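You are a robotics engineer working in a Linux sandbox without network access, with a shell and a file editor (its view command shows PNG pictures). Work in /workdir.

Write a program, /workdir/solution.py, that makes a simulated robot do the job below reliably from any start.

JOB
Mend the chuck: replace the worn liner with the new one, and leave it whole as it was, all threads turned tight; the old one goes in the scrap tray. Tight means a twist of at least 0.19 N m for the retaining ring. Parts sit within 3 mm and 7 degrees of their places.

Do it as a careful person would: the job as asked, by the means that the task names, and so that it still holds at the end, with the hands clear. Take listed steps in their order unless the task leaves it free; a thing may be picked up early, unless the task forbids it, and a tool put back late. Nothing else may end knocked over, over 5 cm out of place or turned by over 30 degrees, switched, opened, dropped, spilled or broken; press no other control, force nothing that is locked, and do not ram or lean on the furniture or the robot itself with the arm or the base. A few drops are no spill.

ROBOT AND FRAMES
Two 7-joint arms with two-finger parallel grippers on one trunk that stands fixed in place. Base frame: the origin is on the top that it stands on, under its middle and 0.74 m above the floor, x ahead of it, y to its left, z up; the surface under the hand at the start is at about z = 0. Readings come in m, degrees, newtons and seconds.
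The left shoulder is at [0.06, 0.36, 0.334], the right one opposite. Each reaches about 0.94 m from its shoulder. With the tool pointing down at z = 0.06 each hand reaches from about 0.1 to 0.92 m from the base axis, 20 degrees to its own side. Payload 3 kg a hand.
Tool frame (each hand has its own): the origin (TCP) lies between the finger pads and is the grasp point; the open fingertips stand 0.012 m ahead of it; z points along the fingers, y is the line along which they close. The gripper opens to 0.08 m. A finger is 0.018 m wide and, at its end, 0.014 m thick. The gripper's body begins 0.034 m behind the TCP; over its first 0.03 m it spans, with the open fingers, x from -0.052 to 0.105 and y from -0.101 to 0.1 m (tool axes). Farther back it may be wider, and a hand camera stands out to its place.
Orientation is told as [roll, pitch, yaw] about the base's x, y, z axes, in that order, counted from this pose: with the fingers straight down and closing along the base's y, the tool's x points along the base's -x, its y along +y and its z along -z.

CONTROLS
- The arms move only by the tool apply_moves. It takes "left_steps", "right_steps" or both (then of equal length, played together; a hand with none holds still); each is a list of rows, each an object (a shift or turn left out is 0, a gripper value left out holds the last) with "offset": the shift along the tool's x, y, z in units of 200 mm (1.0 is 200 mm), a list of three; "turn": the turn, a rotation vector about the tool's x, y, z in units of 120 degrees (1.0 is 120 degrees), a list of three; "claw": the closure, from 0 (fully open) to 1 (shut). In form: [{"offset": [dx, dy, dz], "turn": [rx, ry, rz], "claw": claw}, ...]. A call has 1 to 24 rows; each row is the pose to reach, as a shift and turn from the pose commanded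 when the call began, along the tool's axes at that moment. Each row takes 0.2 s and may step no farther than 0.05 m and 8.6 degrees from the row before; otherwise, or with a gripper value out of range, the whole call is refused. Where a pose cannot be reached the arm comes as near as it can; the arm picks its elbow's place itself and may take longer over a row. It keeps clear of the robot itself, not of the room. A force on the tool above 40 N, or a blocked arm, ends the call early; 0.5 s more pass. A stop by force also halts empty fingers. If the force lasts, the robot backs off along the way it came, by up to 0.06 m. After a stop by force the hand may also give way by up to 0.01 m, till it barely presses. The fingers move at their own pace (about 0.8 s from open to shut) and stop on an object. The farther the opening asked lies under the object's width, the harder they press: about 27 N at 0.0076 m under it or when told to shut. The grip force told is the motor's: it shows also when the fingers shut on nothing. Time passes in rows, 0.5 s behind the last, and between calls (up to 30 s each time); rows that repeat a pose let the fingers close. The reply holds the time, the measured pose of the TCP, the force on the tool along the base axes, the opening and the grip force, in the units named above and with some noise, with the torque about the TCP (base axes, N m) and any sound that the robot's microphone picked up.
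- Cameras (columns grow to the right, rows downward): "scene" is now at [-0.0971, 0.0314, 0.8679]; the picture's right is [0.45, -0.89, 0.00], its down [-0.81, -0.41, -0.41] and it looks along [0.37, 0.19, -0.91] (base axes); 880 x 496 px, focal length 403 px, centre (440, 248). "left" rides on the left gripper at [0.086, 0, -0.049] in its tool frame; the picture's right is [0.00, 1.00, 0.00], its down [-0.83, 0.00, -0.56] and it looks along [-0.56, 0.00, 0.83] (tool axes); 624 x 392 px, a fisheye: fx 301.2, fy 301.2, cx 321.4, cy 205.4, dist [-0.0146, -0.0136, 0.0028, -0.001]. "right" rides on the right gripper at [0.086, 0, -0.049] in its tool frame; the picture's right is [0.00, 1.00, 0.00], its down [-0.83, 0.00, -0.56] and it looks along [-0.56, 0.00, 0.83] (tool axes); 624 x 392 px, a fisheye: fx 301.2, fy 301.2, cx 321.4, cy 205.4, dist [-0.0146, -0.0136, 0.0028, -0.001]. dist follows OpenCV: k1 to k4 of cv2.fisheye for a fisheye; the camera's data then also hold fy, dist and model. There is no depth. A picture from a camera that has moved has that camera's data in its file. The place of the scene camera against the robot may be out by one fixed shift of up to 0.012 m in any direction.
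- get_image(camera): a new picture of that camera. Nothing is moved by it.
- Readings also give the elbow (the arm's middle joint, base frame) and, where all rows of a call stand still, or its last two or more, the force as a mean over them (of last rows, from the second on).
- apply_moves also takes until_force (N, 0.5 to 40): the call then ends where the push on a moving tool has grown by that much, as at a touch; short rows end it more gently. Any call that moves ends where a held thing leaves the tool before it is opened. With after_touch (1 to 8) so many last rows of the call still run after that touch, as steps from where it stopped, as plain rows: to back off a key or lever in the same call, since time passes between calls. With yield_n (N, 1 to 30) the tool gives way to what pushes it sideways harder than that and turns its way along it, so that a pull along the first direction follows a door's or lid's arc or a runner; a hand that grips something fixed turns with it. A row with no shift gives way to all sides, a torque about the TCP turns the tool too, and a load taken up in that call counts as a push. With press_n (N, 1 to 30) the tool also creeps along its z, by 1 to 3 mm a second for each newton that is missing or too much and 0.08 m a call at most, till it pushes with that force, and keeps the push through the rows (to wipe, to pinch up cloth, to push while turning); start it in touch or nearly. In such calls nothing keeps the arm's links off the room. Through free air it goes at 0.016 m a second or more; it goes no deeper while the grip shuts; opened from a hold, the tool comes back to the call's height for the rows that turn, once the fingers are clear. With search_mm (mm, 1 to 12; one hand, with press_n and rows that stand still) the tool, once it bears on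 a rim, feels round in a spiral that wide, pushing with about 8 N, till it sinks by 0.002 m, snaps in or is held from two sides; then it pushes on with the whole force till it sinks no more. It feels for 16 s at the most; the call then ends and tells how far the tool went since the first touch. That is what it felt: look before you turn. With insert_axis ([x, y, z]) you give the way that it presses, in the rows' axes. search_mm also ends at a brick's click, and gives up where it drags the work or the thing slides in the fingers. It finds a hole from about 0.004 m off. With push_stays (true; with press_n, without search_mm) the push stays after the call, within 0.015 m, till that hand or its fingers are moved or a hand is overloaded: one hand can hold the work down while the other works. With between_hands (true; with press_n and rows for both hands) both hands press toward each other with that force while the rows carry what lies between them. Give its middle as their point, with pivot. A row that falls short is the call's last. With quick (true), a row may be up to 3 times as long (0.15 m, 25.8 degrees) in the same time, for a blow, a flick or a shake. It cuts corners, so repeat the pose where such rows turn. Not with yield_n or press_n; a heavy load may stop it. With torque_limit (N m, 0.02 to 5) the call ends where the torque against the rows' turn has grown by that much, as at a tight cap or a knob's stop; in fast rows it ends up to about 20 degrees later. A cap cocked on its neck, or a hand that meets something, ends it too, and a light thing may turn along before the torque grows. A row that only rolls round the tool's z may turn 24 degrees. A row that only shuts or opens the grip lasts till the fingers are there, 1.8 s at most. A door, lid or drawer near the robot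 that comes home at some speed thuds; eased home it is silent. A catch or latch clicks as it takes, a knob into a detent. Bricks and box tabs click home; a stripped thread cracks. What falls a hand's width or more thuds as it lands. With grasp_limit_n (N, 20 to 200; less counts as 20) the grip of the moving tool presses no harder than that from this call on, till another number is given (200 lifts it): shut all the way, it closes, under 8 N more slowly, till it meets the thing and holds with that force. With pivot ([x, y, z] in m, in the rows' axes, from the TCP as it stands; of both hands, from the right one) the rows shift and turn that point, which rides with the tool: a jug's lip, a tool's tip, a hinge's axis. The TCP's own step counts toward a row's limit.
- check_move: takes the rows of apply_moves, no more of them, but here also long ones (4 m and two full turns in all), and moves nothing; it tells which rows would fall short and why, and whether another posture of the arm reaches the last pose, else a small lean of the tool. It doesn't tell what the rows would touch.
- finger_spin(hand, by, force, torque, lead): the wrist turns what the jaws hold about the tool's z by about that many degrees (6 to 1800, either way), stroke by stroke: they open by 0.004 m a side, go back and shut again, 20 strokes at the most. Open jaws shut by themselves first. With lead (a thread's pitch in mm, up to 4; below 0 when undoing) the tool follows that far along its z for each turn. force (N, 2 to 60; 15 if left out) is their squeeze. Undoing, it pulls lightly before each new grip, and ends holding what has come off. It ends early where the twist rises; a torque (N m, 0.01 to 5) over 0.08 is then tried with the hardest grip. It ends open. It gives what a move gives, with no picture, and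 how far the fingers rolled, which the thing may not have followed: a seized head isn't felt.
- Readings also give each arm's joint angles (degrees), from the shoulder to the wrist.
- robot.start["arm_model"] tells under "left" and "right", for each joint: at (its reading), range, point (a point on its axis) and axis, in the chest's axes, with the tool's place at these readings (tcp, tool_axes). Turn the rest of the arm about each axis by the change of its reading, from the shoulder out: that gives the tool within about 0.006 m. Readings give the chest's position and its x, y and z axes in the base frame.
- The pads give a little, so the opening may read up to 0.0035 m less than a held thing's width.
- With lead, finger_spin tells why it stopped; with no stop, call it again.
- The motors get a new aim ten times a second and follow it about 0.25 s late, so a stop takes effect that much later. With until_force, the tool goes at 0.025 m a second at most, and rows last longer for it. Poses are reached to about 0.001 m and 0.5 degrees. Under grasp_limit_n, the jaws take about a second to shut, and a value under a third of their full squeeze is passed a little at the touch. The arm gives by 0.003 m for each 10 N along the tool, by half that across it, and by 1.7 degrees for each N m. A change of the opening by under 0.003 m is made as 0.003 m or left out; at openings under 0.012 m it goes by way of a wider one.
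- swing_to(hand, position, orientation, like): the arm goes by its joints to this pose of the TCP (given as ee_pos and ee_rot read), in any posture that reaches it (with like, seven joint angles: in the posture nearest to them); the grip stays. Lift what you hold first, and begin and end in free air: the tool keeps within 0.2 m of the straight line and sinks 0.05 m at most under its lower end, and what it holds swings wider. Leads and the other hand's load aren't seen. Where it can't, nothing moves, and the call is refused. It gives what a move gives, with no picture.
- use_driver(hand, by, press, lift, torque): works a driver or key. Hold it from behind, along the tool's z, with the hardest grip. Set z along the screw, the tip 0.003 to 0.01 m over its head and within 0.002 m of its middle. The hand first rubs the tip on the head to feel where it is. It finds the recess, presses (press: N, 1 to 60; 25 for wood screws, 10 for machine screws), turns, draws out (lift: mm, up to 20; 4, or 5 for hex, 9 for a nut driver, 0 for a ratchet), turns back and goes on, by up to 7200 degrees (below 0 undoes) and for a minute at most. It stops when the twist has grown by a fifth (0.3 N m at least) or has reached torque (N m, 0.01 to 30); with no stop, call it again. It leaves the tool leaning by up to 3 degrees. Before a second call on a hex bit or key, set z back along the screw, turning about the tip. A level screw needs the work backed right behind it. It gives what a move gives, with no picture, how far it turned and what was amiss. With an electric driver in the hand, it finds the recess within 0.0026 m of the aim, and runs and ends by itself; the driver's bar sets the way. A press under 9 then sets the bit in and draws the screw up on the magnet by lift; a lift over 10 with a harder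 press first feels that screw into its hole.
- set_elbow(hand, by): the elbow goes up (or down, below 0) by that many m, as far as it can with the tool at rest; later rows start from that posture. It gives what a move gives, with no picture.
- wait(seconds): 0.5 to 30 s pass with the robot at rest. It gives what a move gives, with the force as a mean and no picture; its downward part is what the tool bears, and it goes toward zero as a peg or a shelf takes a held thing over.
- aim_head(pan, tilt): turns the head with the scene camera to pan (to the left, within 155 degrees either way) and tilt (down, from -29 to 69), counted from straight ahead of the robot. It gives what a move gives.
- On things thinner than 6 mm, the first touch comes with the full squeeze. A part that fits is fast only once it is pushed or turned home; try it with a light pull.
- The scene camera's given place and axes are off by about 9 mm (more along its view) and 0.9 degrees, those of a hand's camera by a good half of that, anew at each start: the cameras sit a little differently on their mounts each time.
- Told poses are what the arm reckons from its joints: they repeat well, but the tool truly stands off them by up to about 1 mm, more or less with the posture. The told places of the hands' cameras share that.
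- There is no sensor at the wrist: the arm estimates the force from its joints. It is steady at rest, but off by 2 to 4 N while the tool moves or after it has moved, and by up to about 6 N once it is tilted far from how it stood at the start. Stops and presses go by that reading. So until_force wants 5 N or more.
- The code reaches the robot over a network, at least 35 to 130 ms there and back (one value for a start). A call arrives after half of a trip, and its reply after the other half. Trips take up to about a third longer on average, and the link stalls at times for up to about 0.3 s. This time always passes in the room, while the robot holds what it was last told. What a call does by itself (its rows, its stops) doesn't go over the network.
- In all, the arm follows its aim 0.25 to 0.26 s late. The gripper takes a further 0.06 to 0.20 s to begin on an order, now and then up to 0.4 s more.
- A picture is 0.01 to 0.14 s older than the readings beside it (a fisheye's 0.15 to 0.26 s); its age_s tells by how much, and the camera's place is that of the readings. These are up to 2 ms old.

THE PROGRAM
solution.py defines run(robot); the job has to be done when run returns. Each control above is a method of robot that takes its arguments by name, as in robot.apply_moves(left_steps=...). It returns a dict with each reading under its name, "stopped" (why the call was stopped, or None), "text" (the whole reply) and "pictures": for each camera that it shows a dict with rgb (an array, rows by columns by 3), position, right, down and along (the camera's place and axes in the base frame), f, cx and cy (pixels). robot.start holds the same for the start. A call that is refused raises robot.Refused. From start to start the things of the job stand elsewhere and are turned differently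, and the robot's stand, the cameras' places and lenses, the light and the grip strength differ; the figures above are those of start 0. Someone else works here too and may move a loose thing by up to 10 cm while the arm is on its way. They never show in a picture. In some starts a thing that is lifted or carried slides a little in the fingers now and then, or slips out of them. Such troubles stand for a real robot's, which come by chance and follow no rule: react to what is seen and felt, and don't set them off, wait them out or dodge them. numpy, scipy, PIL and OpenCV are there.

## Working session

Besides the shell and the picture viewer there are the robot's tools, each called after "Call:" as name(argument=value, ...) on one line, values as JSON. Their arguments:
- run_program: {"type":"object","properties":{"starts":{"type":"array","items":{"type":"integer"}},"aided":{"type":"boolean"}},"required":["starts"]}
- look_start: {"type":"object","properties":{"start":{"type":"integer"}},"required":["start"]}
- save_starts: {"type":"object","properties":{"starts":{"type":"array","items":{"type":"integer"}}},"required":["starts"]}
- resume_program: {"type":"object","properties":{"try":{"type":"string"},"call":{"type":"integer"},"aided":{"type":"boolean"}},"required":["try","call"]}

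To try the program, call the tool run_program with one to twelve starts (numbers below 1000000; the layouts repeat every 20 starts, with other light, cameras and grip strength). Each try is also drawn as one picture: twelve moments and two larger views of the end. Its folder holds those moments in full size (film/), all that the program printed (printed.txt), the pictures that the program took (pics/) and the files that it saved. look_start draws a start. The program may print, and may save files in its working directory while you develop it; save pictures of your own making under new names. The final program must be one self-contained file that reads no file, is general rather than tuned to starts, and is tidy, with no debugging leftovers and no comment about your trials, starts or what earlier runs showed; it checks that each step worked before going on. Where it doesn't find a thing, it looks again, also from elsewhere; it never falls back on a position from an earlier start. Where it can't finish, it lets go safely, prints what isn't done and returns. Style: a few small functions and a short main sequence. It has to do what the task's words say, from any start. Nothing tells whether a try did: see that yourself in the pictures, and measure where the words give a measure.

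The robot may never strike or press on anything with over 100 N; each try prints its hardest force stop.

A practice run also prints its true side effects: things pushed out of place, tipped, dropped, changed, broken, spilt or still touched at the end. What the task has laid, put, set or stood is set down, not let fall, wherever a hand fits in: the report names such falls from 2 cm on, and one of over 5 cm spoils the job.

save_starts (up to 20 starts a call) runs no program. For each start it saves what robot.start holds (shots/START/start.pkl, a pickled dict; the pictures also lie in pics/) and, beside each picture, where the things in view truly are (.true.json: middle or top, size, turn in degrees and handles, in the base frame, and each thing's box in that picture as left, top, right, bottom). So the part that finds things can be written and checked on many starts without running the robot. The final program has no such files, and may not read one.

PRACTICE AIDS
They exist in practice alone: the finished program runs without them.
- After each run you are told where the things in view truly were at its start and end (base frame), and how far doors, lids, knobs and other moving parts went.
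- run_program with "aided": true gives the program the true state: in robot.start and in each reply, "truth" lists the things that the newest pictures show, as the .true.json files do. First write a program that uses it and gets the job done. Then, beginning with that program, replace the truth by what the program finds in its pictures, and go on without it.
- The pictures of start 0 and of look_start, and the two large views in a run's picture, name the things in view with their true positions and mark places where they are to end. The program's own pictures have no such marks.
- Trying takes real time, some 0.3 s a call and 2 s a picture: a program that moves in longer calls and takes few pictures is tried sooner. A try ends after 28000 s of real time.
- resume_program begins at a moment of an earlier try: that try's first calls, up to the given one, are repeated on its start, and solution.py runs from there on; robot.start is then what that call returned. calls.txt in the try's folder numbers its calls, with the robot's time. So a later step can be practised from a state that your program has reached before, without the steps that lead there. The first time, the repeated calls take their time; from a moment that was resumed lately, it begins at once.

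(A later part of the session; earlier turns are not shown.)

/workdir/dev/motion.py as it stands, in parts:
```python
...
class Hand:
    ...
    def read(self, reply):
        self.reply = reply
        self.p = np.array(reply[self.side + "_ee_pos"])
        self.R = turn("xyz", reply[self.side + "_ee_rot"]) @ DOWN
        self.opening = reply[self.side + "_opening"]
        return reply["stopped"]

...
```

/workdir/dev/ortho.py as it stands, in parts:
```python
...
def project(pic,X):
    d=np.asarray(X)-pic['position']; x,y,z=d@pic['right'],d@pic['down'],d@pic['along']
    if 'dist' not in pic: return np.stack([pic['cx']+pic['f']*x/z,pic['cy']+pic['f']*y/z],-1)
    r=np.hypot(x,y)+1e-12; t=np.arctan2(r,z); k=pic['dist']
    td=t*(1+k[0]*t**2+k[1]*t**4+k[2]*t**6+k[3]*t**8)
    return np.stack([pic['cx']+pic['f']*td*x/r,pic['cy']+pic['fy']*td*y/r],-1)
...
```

```bash
cd /workdir
cat > dev/p1_base.py <<'E'
"""Mend the capping chuck: ring off, worn liner to the scrap tray, new liner in, ring on and tight."""
import cv2
import numpy as np
from scipy.ndimage import maximum_filter1d
from scipy.optimize import least_squares
from scipy.spatial import ConvexHull
from scipy.spatial.transform import Rotation

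UP = np.array([0.0, 0.0, 1.0])
DOWN = np.diag([-1.0, 1.0, -1.0])

# The workpieces, in m. A seat is the height of a part's middle.
CHUCK_STEPS = ((0.026, 0.074), (0.057, 0.030), (0.067, 0.010))  # radius and height of neck, base and tabs
LINER_SEAT, RING_SEAT, RING_UNSCREWED, PITCH = 0.073, 0.0765, 0.0825, 0.002
TRAY_HALF, TRAY_WALL, TRAY_FLOOR = np.array([0.07, 0.055, 0.014]), 0.008, 0.004
LEAFLET_HALF, LEAFLET_TOP, LEAFLET_SLOPE = 0.21, 0.27, 2.0


class Trouble(Exception):
    """A step did not work out."""


def turn(axes, degrees):
    return Rotation.from_euler(axes, degrees, degrees=True).as_matrix()


def tool(yaw, tilt=0.0):
    """The tool's axes: pointing down, then leant about the line along which the fingers close."""
    return turn("z", yaw) @ DOWN @ turn("y", tilt)


def yaw_of(R):
    return np.degrees(np.arctan2(-R[0, 1], R[1, 1]))


def wrap(degrees):
    return (degrees + 180) % 360 - 180


def at(point, z):
    return np.array([point[0], point[1], z])


def apart(a, b):
    return np.linalg.norm(a[..., :2] - b[..., :2], axis=-1)


def block(*spans, step=0.008):
    """Points that fill a box."""
    ticks = [np.linspace(low, high, int((high - low) / step) + 2) for low, high in spans]
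    return np.stack(np.meshgrid(*ticks), -1).reshape(-1, len(spans))


def prism(sides, *rims):
    angles = (np.arange(sides) + 0.5) * 2 * np.pi / sides
    return np.array([[r * np.cos(a), r * np.sin(a), z] for r, z in rims for a in angles])


class Thing:
    """A loose thing: its colour, the corners of its outline and where it was last seen."""

    def __init__(self, name, colour, corners):
        self.name, self.colour, self.corners = name, colour, corners
        self.half = corners.max(0)
        self.radius = np.sqrt(ConvexHull(corners).area / (4 * np.pi))
        self.p, self.R = None, np.eye(3)

    def outline(self):
        return self.p + self.corners @ self.R.T

    def lean(self):
        return np.degrees(np.arccos(np.clip(self.R[2, 2], -1, 1)))
E
cat > dev/p2_vision.py <<'E'


class View:
    """A picture, as rays and as colours measured against the bench mat."""

    def __init__(self, picture, mount=np.zeros(6)):
        self.picture = picture
        self.position, self.axes = self.pose(mount)
        v, u = np.indices(picture["rgb"].shape[:2])
        self.rays = self.flatten(np.dstack([u, v]))
        logs = np.log(cv2.GaussianBlur(picture["rgb"].astype(np.float32), (0, 0), 0.8) + 6)
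        self.table = self.hit(self.rays, np.zeros(3))
        mat = (np.abs(self.table[..., :2] - [0.24, 0]) < [0.16, 0.35]).all(-1) & (logs.sum(-1) > 9)
        red, self.light, blue = np.moveaxis(logs - np.median(logs[mat] if mat.any() else logs[v > 0], 0), -1, 0)
        a, b = red - self.light, self.light - blue
        yellow = (b > 0.75) & (b > 3.6 * a)
        self.colours = {
            "red": (a > 0.5) & (b < 0.45 * a),
            "brown": (a > 0.17) & (a < 0.75) & (b > 0.45 * a) & (b < 1.35 * a) & (self.light < 0),
            "gold": (b > 0.22) & (b > 1.4 * a) & ~yellow,
            "yellow": yellow,
            "cream": (a + b > 0.11) & (b < 0.3) & (self.light > 0.08),
        }

    def pose(self, mount):
        """Place and axes of the camera, corrected by a shift and a turn on its mount."""
        axes = np.array([self.picture[name] for name in ("right", "down", "along")])
        return self.picture["position"] + mount[:3] @ axes, Rotation.from_rotvec(mount[3:]).as_matrix() @ axes

    def flatten(self, pixels):
        """Where the pixels' rays cross the plane one unit ahead of the camera."""
        lens = self.picture
        xy = (pixels - [lens["cx"], lens["cy"]]) / [lens["f"], lens.get("fy", lens["f"])]
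        if "dist" not in lens:
            return xy
        angles = np.linspace(0, 1.35, 300)
        bent = angles * np.polyval([*lens["dist"][::-1], 1], angles ** 2)
        r = np.linalg.norm(xy, axis=-1, keepdims=True) + 1e-9
        return xy / r * np.tan(np.interp(r, bent, angles))

    def hit(self, rays, point, normal=UP):
        ways = rays @ self.axes[:2] + self.axes[2]
        reach = (point - self.position) @ normal / (ways @ normal + 1e-12)
        return self.position + ways * np.where(reach > 0, reach, 99)[..., None]

    def blobs(self, colour):
        mask = cv2.morphologyEx(self.colours[colour].astype(np.uint8), cv2.MORPH_OPEN, np.ones((2, 2)), anchor=(0, 0)) if False else self.colours[colour].astype(np.uint8)
        cores = cv2.morphologyEx(mask, cv2.MORPH_OPEN, np.ones((3, 3)))
        mask &= cv2.dilate(cores, np.ones((3, 3)))
        mask = cv2.morphologyEx(mask, cv2.MORPH_CLOSE, np.ones((5, 5)))
        contours = cv2.findContours(mask, cv2.RETR_EXTERNAL, cv2.CHAIN_APPROX_NONE)[0]
        return [c[:, 0] for c in contours if cv2.contourArea(c) > 12]

    def spot(self, thing, z, least=0.65, most=1.45):
        """Place and edge of every blob that has the thing's colour and, at height z, about its size."""
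        found = []
        for blob in self.blobs(thing.colour):
            hull = cv2.moments(cv2.convexHull(self.flatten(blob).astype(np.float32)))
            middle = np.array([hull["m10"], hull["m01"]]) / hull["m00"]
            p = self.hit(middle, z * UP)
            radius = np.sqrt(hull["m00"] / np.pi) * (1 + middle @ middle) ** -0.75 * np.linalg.norm(p - self.position)
            if least < radius / thing.radius < most:
                found.append((p, self.flatten(blob[::len(blob) // 150 + 1])))
        return found

    def silhouette(self, points, mount=None):
        position, axes = (self.position, self.axes) if mount is None else self.pose(mount)
        local = (points - position) @ axes.T
        return ConvexHull(local[:, :2] / np.maximum(local[:, 2:], 0.005))

    def misses(self, edge, points, mount=None):
        """By how many pixels each point of an edge lies outside the silhouette of these points."""
        sides = self.silhouette(points, mount).equations
        outside = (edge @ sides[:, :2].T + sides[:, 2]).max(1) * self.picture["f"]
        return outside / (1 + (edge ** 2).sum(1)) ** 0.75 + 0.5


def fit(sightings, corners, p, R, leeway, calibrate=False):
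    """The pose near (p, R) whose silhouette best follows the edges; with calibrate, the camera's mount too."""
    spread = np.r_[leeway, [0.004] * 3, [0.008] * 3][:12 if calibrate else 6]

    def pose(x):
        return p + x[:3], Rotation.from_rotvec(x[3:6]).as_matrix() @ R

    def misses(x):
        middle, axes = pose(x)
        return np.concatenate([view.misses(edge, middle + corners @ axes.T, x[6:] if calibrate else None)
                               for view, edge in sightings])

    def residuals(u, scale):
        miss = misses(u * spread) / scale
        return np.r_[np.sign(miss) * np.sqrt(np.log1p(miss ** 2)), 2 * u]

    u = np.zeros(len(spread))
    for scale in (8.0, 1.5):
        u = least_squares(residuals, u, args=(scale,), max_nfev=25).x
    return *pose(u * spread), (u * spread)[6:], np.mean(np.exp(-(misses(u * spread) / 1.5) ** 2))


def find_leaflet(view):
    """Middle and axes of the leaflet's foot edge; x points behind it."""
    ahead = (np.abs(view.table[..., :2] - [0.6, 0]) < [0.35, 0.6]).all(-1)
    card = cv2.morphologyEx((view.colours["cream"] & ahead).astype(np.uint8), cv2.MORPH_OPEN, np.ones((3, 3)))
    count, labels, sizes, _ = cv2.connectedComponentsWithStats(cv2.dilate(card, np.ones((5, 5))))
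    if count < 2:
        raise Trouble("the leaflet is not in sight")
    points = view.table[(labels == 1 + np.argmax(sizes[1:, cv2.CC_STAT_AREA])) & (card > 0)]
    depth = lambda R: np.mean(points @ R[:, 0]) - np.percentile(points @ R[:, 0], 0.2)
    R = min((turn("z", yaw) for yaw in np.arange(-40, 40, 0.5)), key=depth)
    behind, along = (points @ R).T[:2]
    foot = np.percentile(behind, 0.2)
    return R @ [foot, np.mean(np.percentile(along[behind < foot + 0.04], [1, 99])), 0], R
E
sed -i 's/^        mask = cv2.morphologyEx(self.colours\[colour\].*/        mask = self.colours[colour].astype(np.uint8)/' dev/p2_vision.py
cat > dev/tv.py <<'E'
import pickle,glob,json,time,sys
exec(open('dev/p1_base.py').read()+open('dev/p2_vision.py').read())
np.set_printoptions(suppress=True,linewidth=200)
ring=Thing('ring','gold',prism(32,(.028,-.0145),(.028,.013),(.0265,.0145)))
hexa=prism(6,(.0196,-.013),(.0196,.013))
new=Thing('new','red',hexa); worn=Thing('worn','brown',hexa)
tray=Thing('tray','yellow',np.array([[x*(.07-w),y*(.055-w),z] for w,z in((.005,-.014),(0,.014)) for x in(-1,1) for y in(-1,1)]))
mm=lambda v:np.round(np.array(v)*1000,1)
dbg=[]
def draw(v,e,pts,mount=None):
    from ortho import project
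    im=v.picture['rgb'][:,:,::-1].copy(); pic=dict(v.picture); pos,ax=(v.position,v.axes) if mount is None else v.pose(mount)
    pic.update(position=pos,right=ax[0],down=ax[1],along=ax[2]); u=project(pic,pts); c=u.mean(0).astype(int)
    ue=project(pic,pos+np.c_[e,np.ones(len(e))]@ax)
    im=cv2.resize(cv2.getRectSubPix(im,(150,150),(float(c[0]),float(c[1]))),None,fx=2,fy=2)
    f=lambda q:((q-c+74.5)*2+.5)
    cv2.polylines(im,[cv2.convexHull((f(u)*16).astype(np.int32))],True,(0,255,0),1,cv2.LINE_AA,4)
    for q in f(ue): cv2.circle(im,tuple(np.round(q).astype(int)),0,(255,0,255),2)
    dbg.append(im)
sys.path.insert(0,'dev')
for d in sorted(glob.glob('runs/022_*')):
    S=[pickle.load(open(f,'rb')) for f in sorted(glob.glob(d+'/shot*.pkl'))]
    T={t['name']:t for t in json.load(open('shots/%d/pics/000_scene.true.json'%(int(d[-2:])%20)))['things']}
    for s in S[:3]: T.update({t['name']:t for t in s['truth']})
    P={k:np.array(t.get('centre') or t['top']) for k,t in T.items()}; c=P['retaining ring']
    v=View(S[0]['pic']); f,R=find_leaflet(v); L=T['leaflet']; Rl=turn('z',L['yaw']+90)
    near=lambda v,th,z,p:min(v.spot(th,z),key=lambda s:apart(s[0],p),default=None)
    front=lambda th,z:[mm(s[0]-P[n])[:2] for s in v.spot(th,z) if ((s[0]-f)@R)[0]<0]
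    out=[]
    for th,z,n in((ring,.0765,'retaining ring'),(new,.013,'new liner'),(tray,.014,'scrap tray')): out+=front(th,z)+['|']
    print(d[-2:],'leaf',mm((f-P['leaflet']+Rl@[.0965,0,0]))[:2],round(yaw_of(R)-L['yaw']-90,1),*out)
    for side in('left','right'):
        H=[s for s in S if s['cam']==side]; V=[View(s['pic']) for s in H[:3]]; E=[near(v,ring,.0765,c) for v in V]
        if any(e is None for e in E): print('  MISSING',side,[e is None for e in E]); continue
        t0=time.time(); p,_,m,q=fit([(v,e[1]) for v,e in zip(V,E)],ring.corners,at(np.mean([e[0] for e in E],0),.0765),np.eye(3),[.02,.02,1e-6,1e-6,1e-6,1e-6],True)
        line='   %s ring %s q%.2f m %s %s %.1fs'%(side[0],mm(p-c)[:2],q,mm(m[:3]),np.degrees(m[3:]).round(1),time.time()-t0)
        if side=='left': draw(V[0],E[0][1],p+ring.corners,m)
        W=[]
        for s in H[3:]:
            v=View(s['pic'],m); hp=np.array(s['last'][side+'_ee_pos']); TT={t['name']:t for t in s['truth']}
            for th,n,z in((new,'new liner',.013),(tray,'scrap tray',.014),(ring,'retaining ring',.0145),(worn,'worn liner',.073)):
                if n not in TT: continue
                tp=np.array(TT[n].get('centre') or TT[n]['top'])
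                if apart(tp,hp)>.02 or abs(tp[2]-z)>.02 or (th is worn and d[-2:]=='33'): continue
                e=near(v,th,z,tp)
                if e is None: line+=' | MISS '+th.name; continue
                per={'tray':180}.get(th.name,60)
                r=max([fit([(v,e[1])],th.corners,at(p,z) if th is worn else e[0],turn('z',y),[.0005,.0005,.004,1e-6,1e-6,1] if th is worn else [.02,.02,.0005,1e-6,1e-6,1]) for y in(0,per/3,2*per/3)],key=lambda r:r[3])
                line+=' | %s %s y%.1f q%.2f'%(th.name,mm(r[0]-at(tp,z))[(2 if th is worn else slice(0,2))],0 if th is ring else (yaw_of(r[1])-TT[n]['yaw']+per/2)%per-per/2,r[3])
                if th is worn: W.append(1)
                if th is worn and len(W)<3: draw(v,e[1],r[0]+th.corners@r[1].T)
        print(line)
dbg=(dbg+[dbg[0]*0]*24)[:24]
cv2.imwrite('view/a.png',np.vstack([np.hstack(dbg[k:k+6]) for k in range(0,18,6)]))
E
python3 dev/tv.py
```

```text
21 leaf [-2.9 10.1] 1.0 [-2.2  4.1] | [0.3 3.7] | [-9.   7.5] |
   l ring [0.4 0.8] q0.68 m [ 0.4 -1.9  9.9] [-0.2  0.   0. ] 0.1s | new [0.9 1.4] y-0.1 q0.89 | ring [-0.9  0.3] y0.0 q0.78
   r ring [0.7 1. ] q0.64 m [ 3.7  0.3 13.2] [-0.2 -0.1  0. ] 0.1s | tray [ 0.3 -1.6] y0.4 q0.87
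25 leaf [23.6 17.4] -1.0 [19.8 17.7] | [21.7 21.1] | [15.5 20.7] |
   l ring [-0.6 -1. ] q0.66 m [-1.2 -2.2 -8.7] [-0.2  0.1 -0. ] 0.1s | new [0.1 0.1] y-0.8 q0.91 | tray [-0.4  1.3] y-1.0 q0.81 | ring [-0.9  0. ] y0.0 q0.83 | worn 1.4 y-4.4 q0.63 | worn -1.1 y-4.7 q0.51 | worn -0.6 y-0.0 q0.50
   r ring [-0.4 -0.2] q0.68 m [ 1.7  1.7 -8.7] [-0.1 -0.   0. ] 0.1s | new [ 1.  -1.2] y0.8 q0.89
27 leaf [ 6.6 11.8] 1.0 [ 2.9 16.9] | [ 0.6 14.4] | [-2.8 25.8] |
   l ring [0.8 0.4] q0.75 m [  3.4   3.7 -13.1] [ 0.  -0.2 -0. ] 0.1s | ring [-0.1  1.5] y0.0 q0.79 | worn -0.8 y-4.5 q0.63 | worn -1.5 y0.5 q0.66 | worn -1.7 y-1.8 q0.64
   r ring [0.3 1.1] q0.74 m [ -1.5   1.5 -12.8] [-0.1  0.1  0. ] 0.1s | tray [ 0.5 -0.7] y-0.7 q0.76
30 leaf [  8.3 -23.6] 0.0 [  5.2 -15.8] | [  4.4 -14.8] | [ 4.6 -9.6] |
   l ring [0.1 0.6] q0.58 m [-5.2  0.4  5.5] [-0.1  0.2  0. ] 0.1s | new [0.6 2. ] y-0.2 q0.90 | tray [-0.8  5.4] y-0.3 q0.86 | ring [-1.3  0.9] y0.0 q0.80 | worn -1.2 y0.0 q0.53 | worn -1.8 y-1.9 q0.57 | worn -0.3 y2.3 q0.47
   r ring [-0.5  0.7] q0.76 m [ 2.7 -0.4 -5.6] [-0.2 -0.1  0. ] 0.1s | new [-1.   0.7] y0.6 q0.91 | tray [ 0.6 -1.3] y-0.1 q0.76
32 leaf [21.6 -2.5] 1.0 [16.7 -3.5] | [18.2 -8.2] | [12.9 -1.9] |
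  MISSING left [True, False, False]
   r ring [-0.6 -0.2] q0.64 m [-6.5  1.  -4.4] [-0.1  0.2 -0. ] 0.1s | tray [ 1.3 -2.3] y0.6 q0.74 | ring [-0.4 -0.8] y0.0 q0.81 | worn -2.4 y1.1 q0.57 | worn -1.7 y5.4 q0.49 | worn -2.8 y0.6 q0.60
33 leaf [18.5 -6.1] 1.0 [15.3 -9.8] | [13.3 -8.2] | [ 8.1 -6.2] |
   l ring [-0.2 -0.3] q0.82 m [  7.   -3.5 -13.3] [-0.2 -0.3 -0. ] 0.1s | new [0.7 1.4] y1.4 q0.94
   r ring [ 0.2 -0.2] q0.79 m [ 1.8 -2.4 -6.6] [-0.2 -0.1 -0. ] 0.1s | new [ 1.3 -0.9] y-1.5 q0.88 | tray [ 2.8 -3. ] y-0.5 q0.81
37 leaf [16.5 -9.1] 0.5 [12.2 -4.4] | [11.4 -8.9] | [ 8.6 -2.1] |
   l ring [-1.   0.1] q0.78 m [ 1.5 -2.  -6. ] [-0.2 -0.1 -0. ] 0.1s
   r ring [-0.3 -0.6] q0.77 m [-1.7  1.  -7.4] [-0.1  0.1 -0. ] 0.1s | tray [ 1.2 -1.7] y-0.5 q0.82 | ring [-0.6 -0.6] y0.0 q0.75 | worn -0.2 y0.1 q0.57 | worn -0.1 y-0.9 q0.48 | worn -0.7 y1.5 q0.67
39 leaf [31.9 -6.5] 0.0 [24.4 -9.5] | [ 18.8 -17.2] | [17.9 -2.3] |
   l ring [-0.5 -0.4] q0.62 m [-2.9  2.9 -6.7] [0.  0.1 0. ] 0.1s | ring [-2.2 -0.7] y0.0 q0.81 | worn -0.4 y-0.6 q0.62 | worn -1.6 y-0.7 q0.55 | worn -0.7 y0.5 q0.54
   r ring [-1.  -0.9] q0.72 m [ 3.3 -0.6 10.4] [-0.3 -0.1  0. ] 0.1s | tray [ 1.1 -2.8] y-0.1 q0.86
```

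View /workdir/view/a.png

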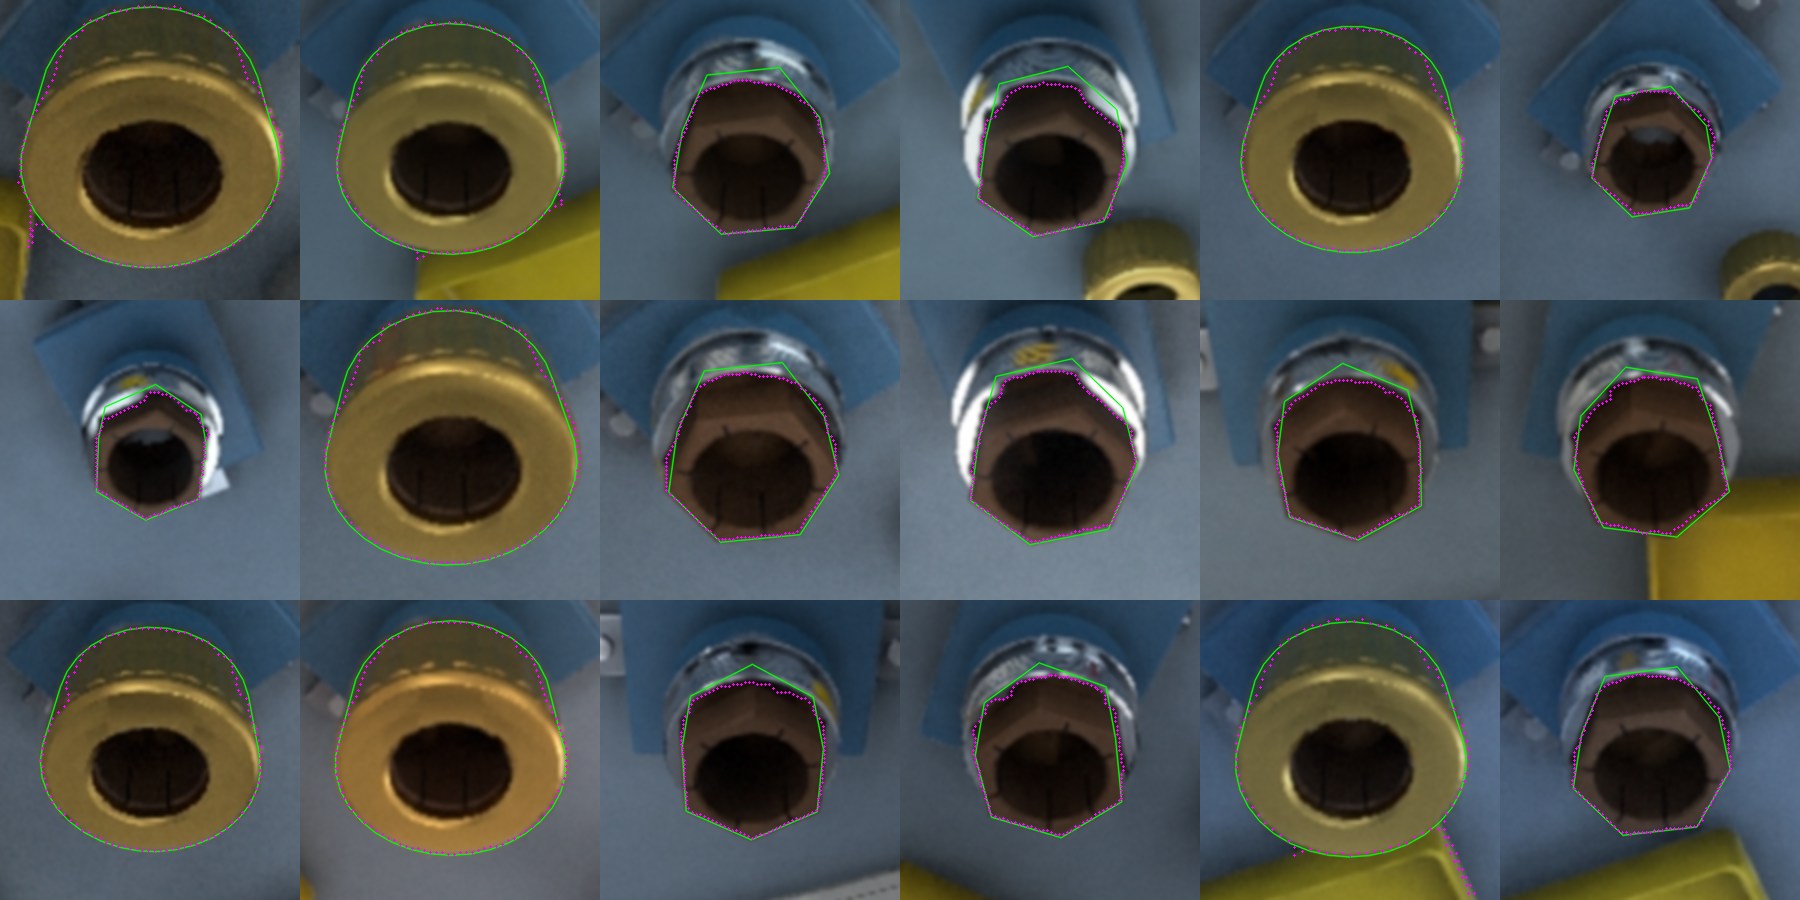

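```bash
cd /workdir && python3 - <<'E'
s=open('dev/p2_vision.py').read()
s=s.replace('''"gold": (b > 0.22) & (b > 1.4 * a) & ~yellow,''','''"gold": (b > 0.2) & (b > 1.4 * a) & ~fringe,''')
s=s.replace('''        self.colours = {''','''        fringe = cv2.dilate(cv2.erode(yellow.astype(np.uint8), np.ones((3, 3))), np.ones((9, 9))) > 0
        self.colours = {''')
s=s.replace('''def fit(sightings, corners, p, R, leeway, calibrate=False):''','''def fit(sightings, corners, p, R, leeway, sunk=-1.0, calibrate=False):''')
s=s.replace('''[0.004] * 3, [0.008] * 3]''','''0.006, 0.006, 0.015, [0.01] * 3]''')
s=s.replace('''        return np.concatenate([view.misses(edge, middle + corners @ axes.T, x[6:] if calibrate else None)
                               for view, edge in sightings])''','''        points = np.maximum(middle + corners @ axes.T, [-np.inf, -np.inf, sunk])
        return np.concatenate([view.misses(edge, points, x[6:] if calibrate else None) for view, edge in sightings])''')
open('dev/p2_vision.py','w').write(s)
s=open('dev/tv.py').read()
s=s.replace("1e-6,1e-6,1e-6,1e-6],True)","1e-6,1e-6,1e-6,1e-6],calibrate=True)")
s=s.replace("[.02,.02,.0005,1e-6,1e-6,1]) for","[.02,.02,.0005,1e-6,1e-6,1],SUNK if th is worn else -1) for")
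s=s.replace("if th is worn: W.append(1)","if th is worn: W.append((v,e[1]))").replace("draw(v,e[1],r[0]+th.corners@r[1].T)","draw(v,e[1],np.maximum(r[0]+th.corners@r[1].T,[-9,-9,SUNK]))")
s=s.replace("        print(line)","""        if W:
            r=max([fit(W,hexa,at(p,.073),turn('z',y),[.001,.001,.001,1e-6,1e-6,1],SUNK) for y in(0,30)],key=lambda r:r[3]); line+=' || y%.1f q%.2f'%((yaw_of(r[1])+120)%60-30,r[3])
        if len(sys.argv)>2 or W: print(line if len(sys.argv)>2 else line[line.index('| worn'):])""").replace("dbg=[]","dbg=[]; SUNK=float(sys.argv[1])").replace("    print(d[-2:],'leaf'","    if len(sys.argv)>2: print(d[-2:],'leaf'")
open('dev/tv.py','w').write(s)
E
python3 dev/tv.py 0.074; python3 dev/tv.py 0.068;  python3 dev/tv.py 0.064
```

```text
| worn 2.6 y-3.2 q0.52 | worn -0.1 y-1.6 q0.57 | worn 0.0 y0.7 q0.48 || y-0.6 q0.44
| worn -0.3 y-4.6 q0.42 | worn -0.9 y0.8 q0.61 | worn -1.3 y-1.0 q0.50 || y-1.0 q0.46
| worn -0.5 y-0.8 q0.40 | worn -0.8 y0.2 q0.60 | worn 0.1 y2.1 q0.42 || y-0.3 q0.44
| worn -1.7 y1.1 q0.56 | worn -0.7 y2.3 q0.48 | worn -1.2 y0.2 q0.62 || y0.4 q0.46
| worn 0.5 y0.4 q0.58 | worn 0.7 y-0.9 q0.48 | worn 0.1 y0.9 q0.51 || y0.2 q0.47
| worn 0.6 y-0.6 q0.45 | worn -1.2 y-1.9 q0.66 | worn -0.0 y1.2 q0.49 || y-0.6 q0.50
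| worn 1.9 y-3.4 q0.70 | worn -0.8 y-3.8 q0.63 | worn 0.1 y0.2 q0.60 || y-2.1 q0.53
| worn -0.1 y-4.9 q0.52 | worn -1.5 y2.0 q0.69 | worn -1.1 y-1.0 q0.58 || y-0.6 q0.53
| worn -0.2 y-1.1 q0.55 | worn -1.5 y-0.3 q0.72 | worn 0.2 y2.1 q0.54 || y0.0 q0.50
| worn -1.5 y1.0 q0.67 | worn -0.8 y3.2 q0.63 | worn -1.8 y0.1 q0.70 || y0.3 q0.56
| worn 0.2 y0.4 q0.70 | worn 0.5 y-1.0 q0.60 | worn 0.0 y1.0 q0.71 || y0.5 q0.58
| worn 0.8 y-1.0 q0.60 | worn -1.4 y-0.4 q0.63 | worn 0.2 y1.2 q0.59 || y-0.2 q0.51
| worn 1.3 y-2.6 q0.67 | worn -1.3 y-4.5 q0.60 | worn -0.5 y0.4 q0.66 || y-2.1 q0.56
| worn -0.5 y-4.0 q0.62 | worn -1.8 y1.2 q0.69 | worn -1.4 y-0.5 q0.70 || y-0.6 q0.60
| worn -0.9 y-1.3 q0.60 | worn -1.8 y-1.1 q0.68 | worn -0.3 y2.0 q0.61 || y-0.8 q0.58
| worn -2.0 y1.1 q0.75 | worn -1.4 y4.4 q0.69 | worn -2.2 y0.8 q0.73 || y2.0 q0.65
| worn -0.4 y0.3 q0.72 | worn -0.2 y-0.3 q0.65 | worn -0.8 y1.6 q0.73 || y0.6 q0.68
| worn 0.2 y-0.8 q0.67 | worn -1.7 y-1.0 q0.65 | worn -0.3 y0.9 q0.68 || y-0.4 q0.59
```

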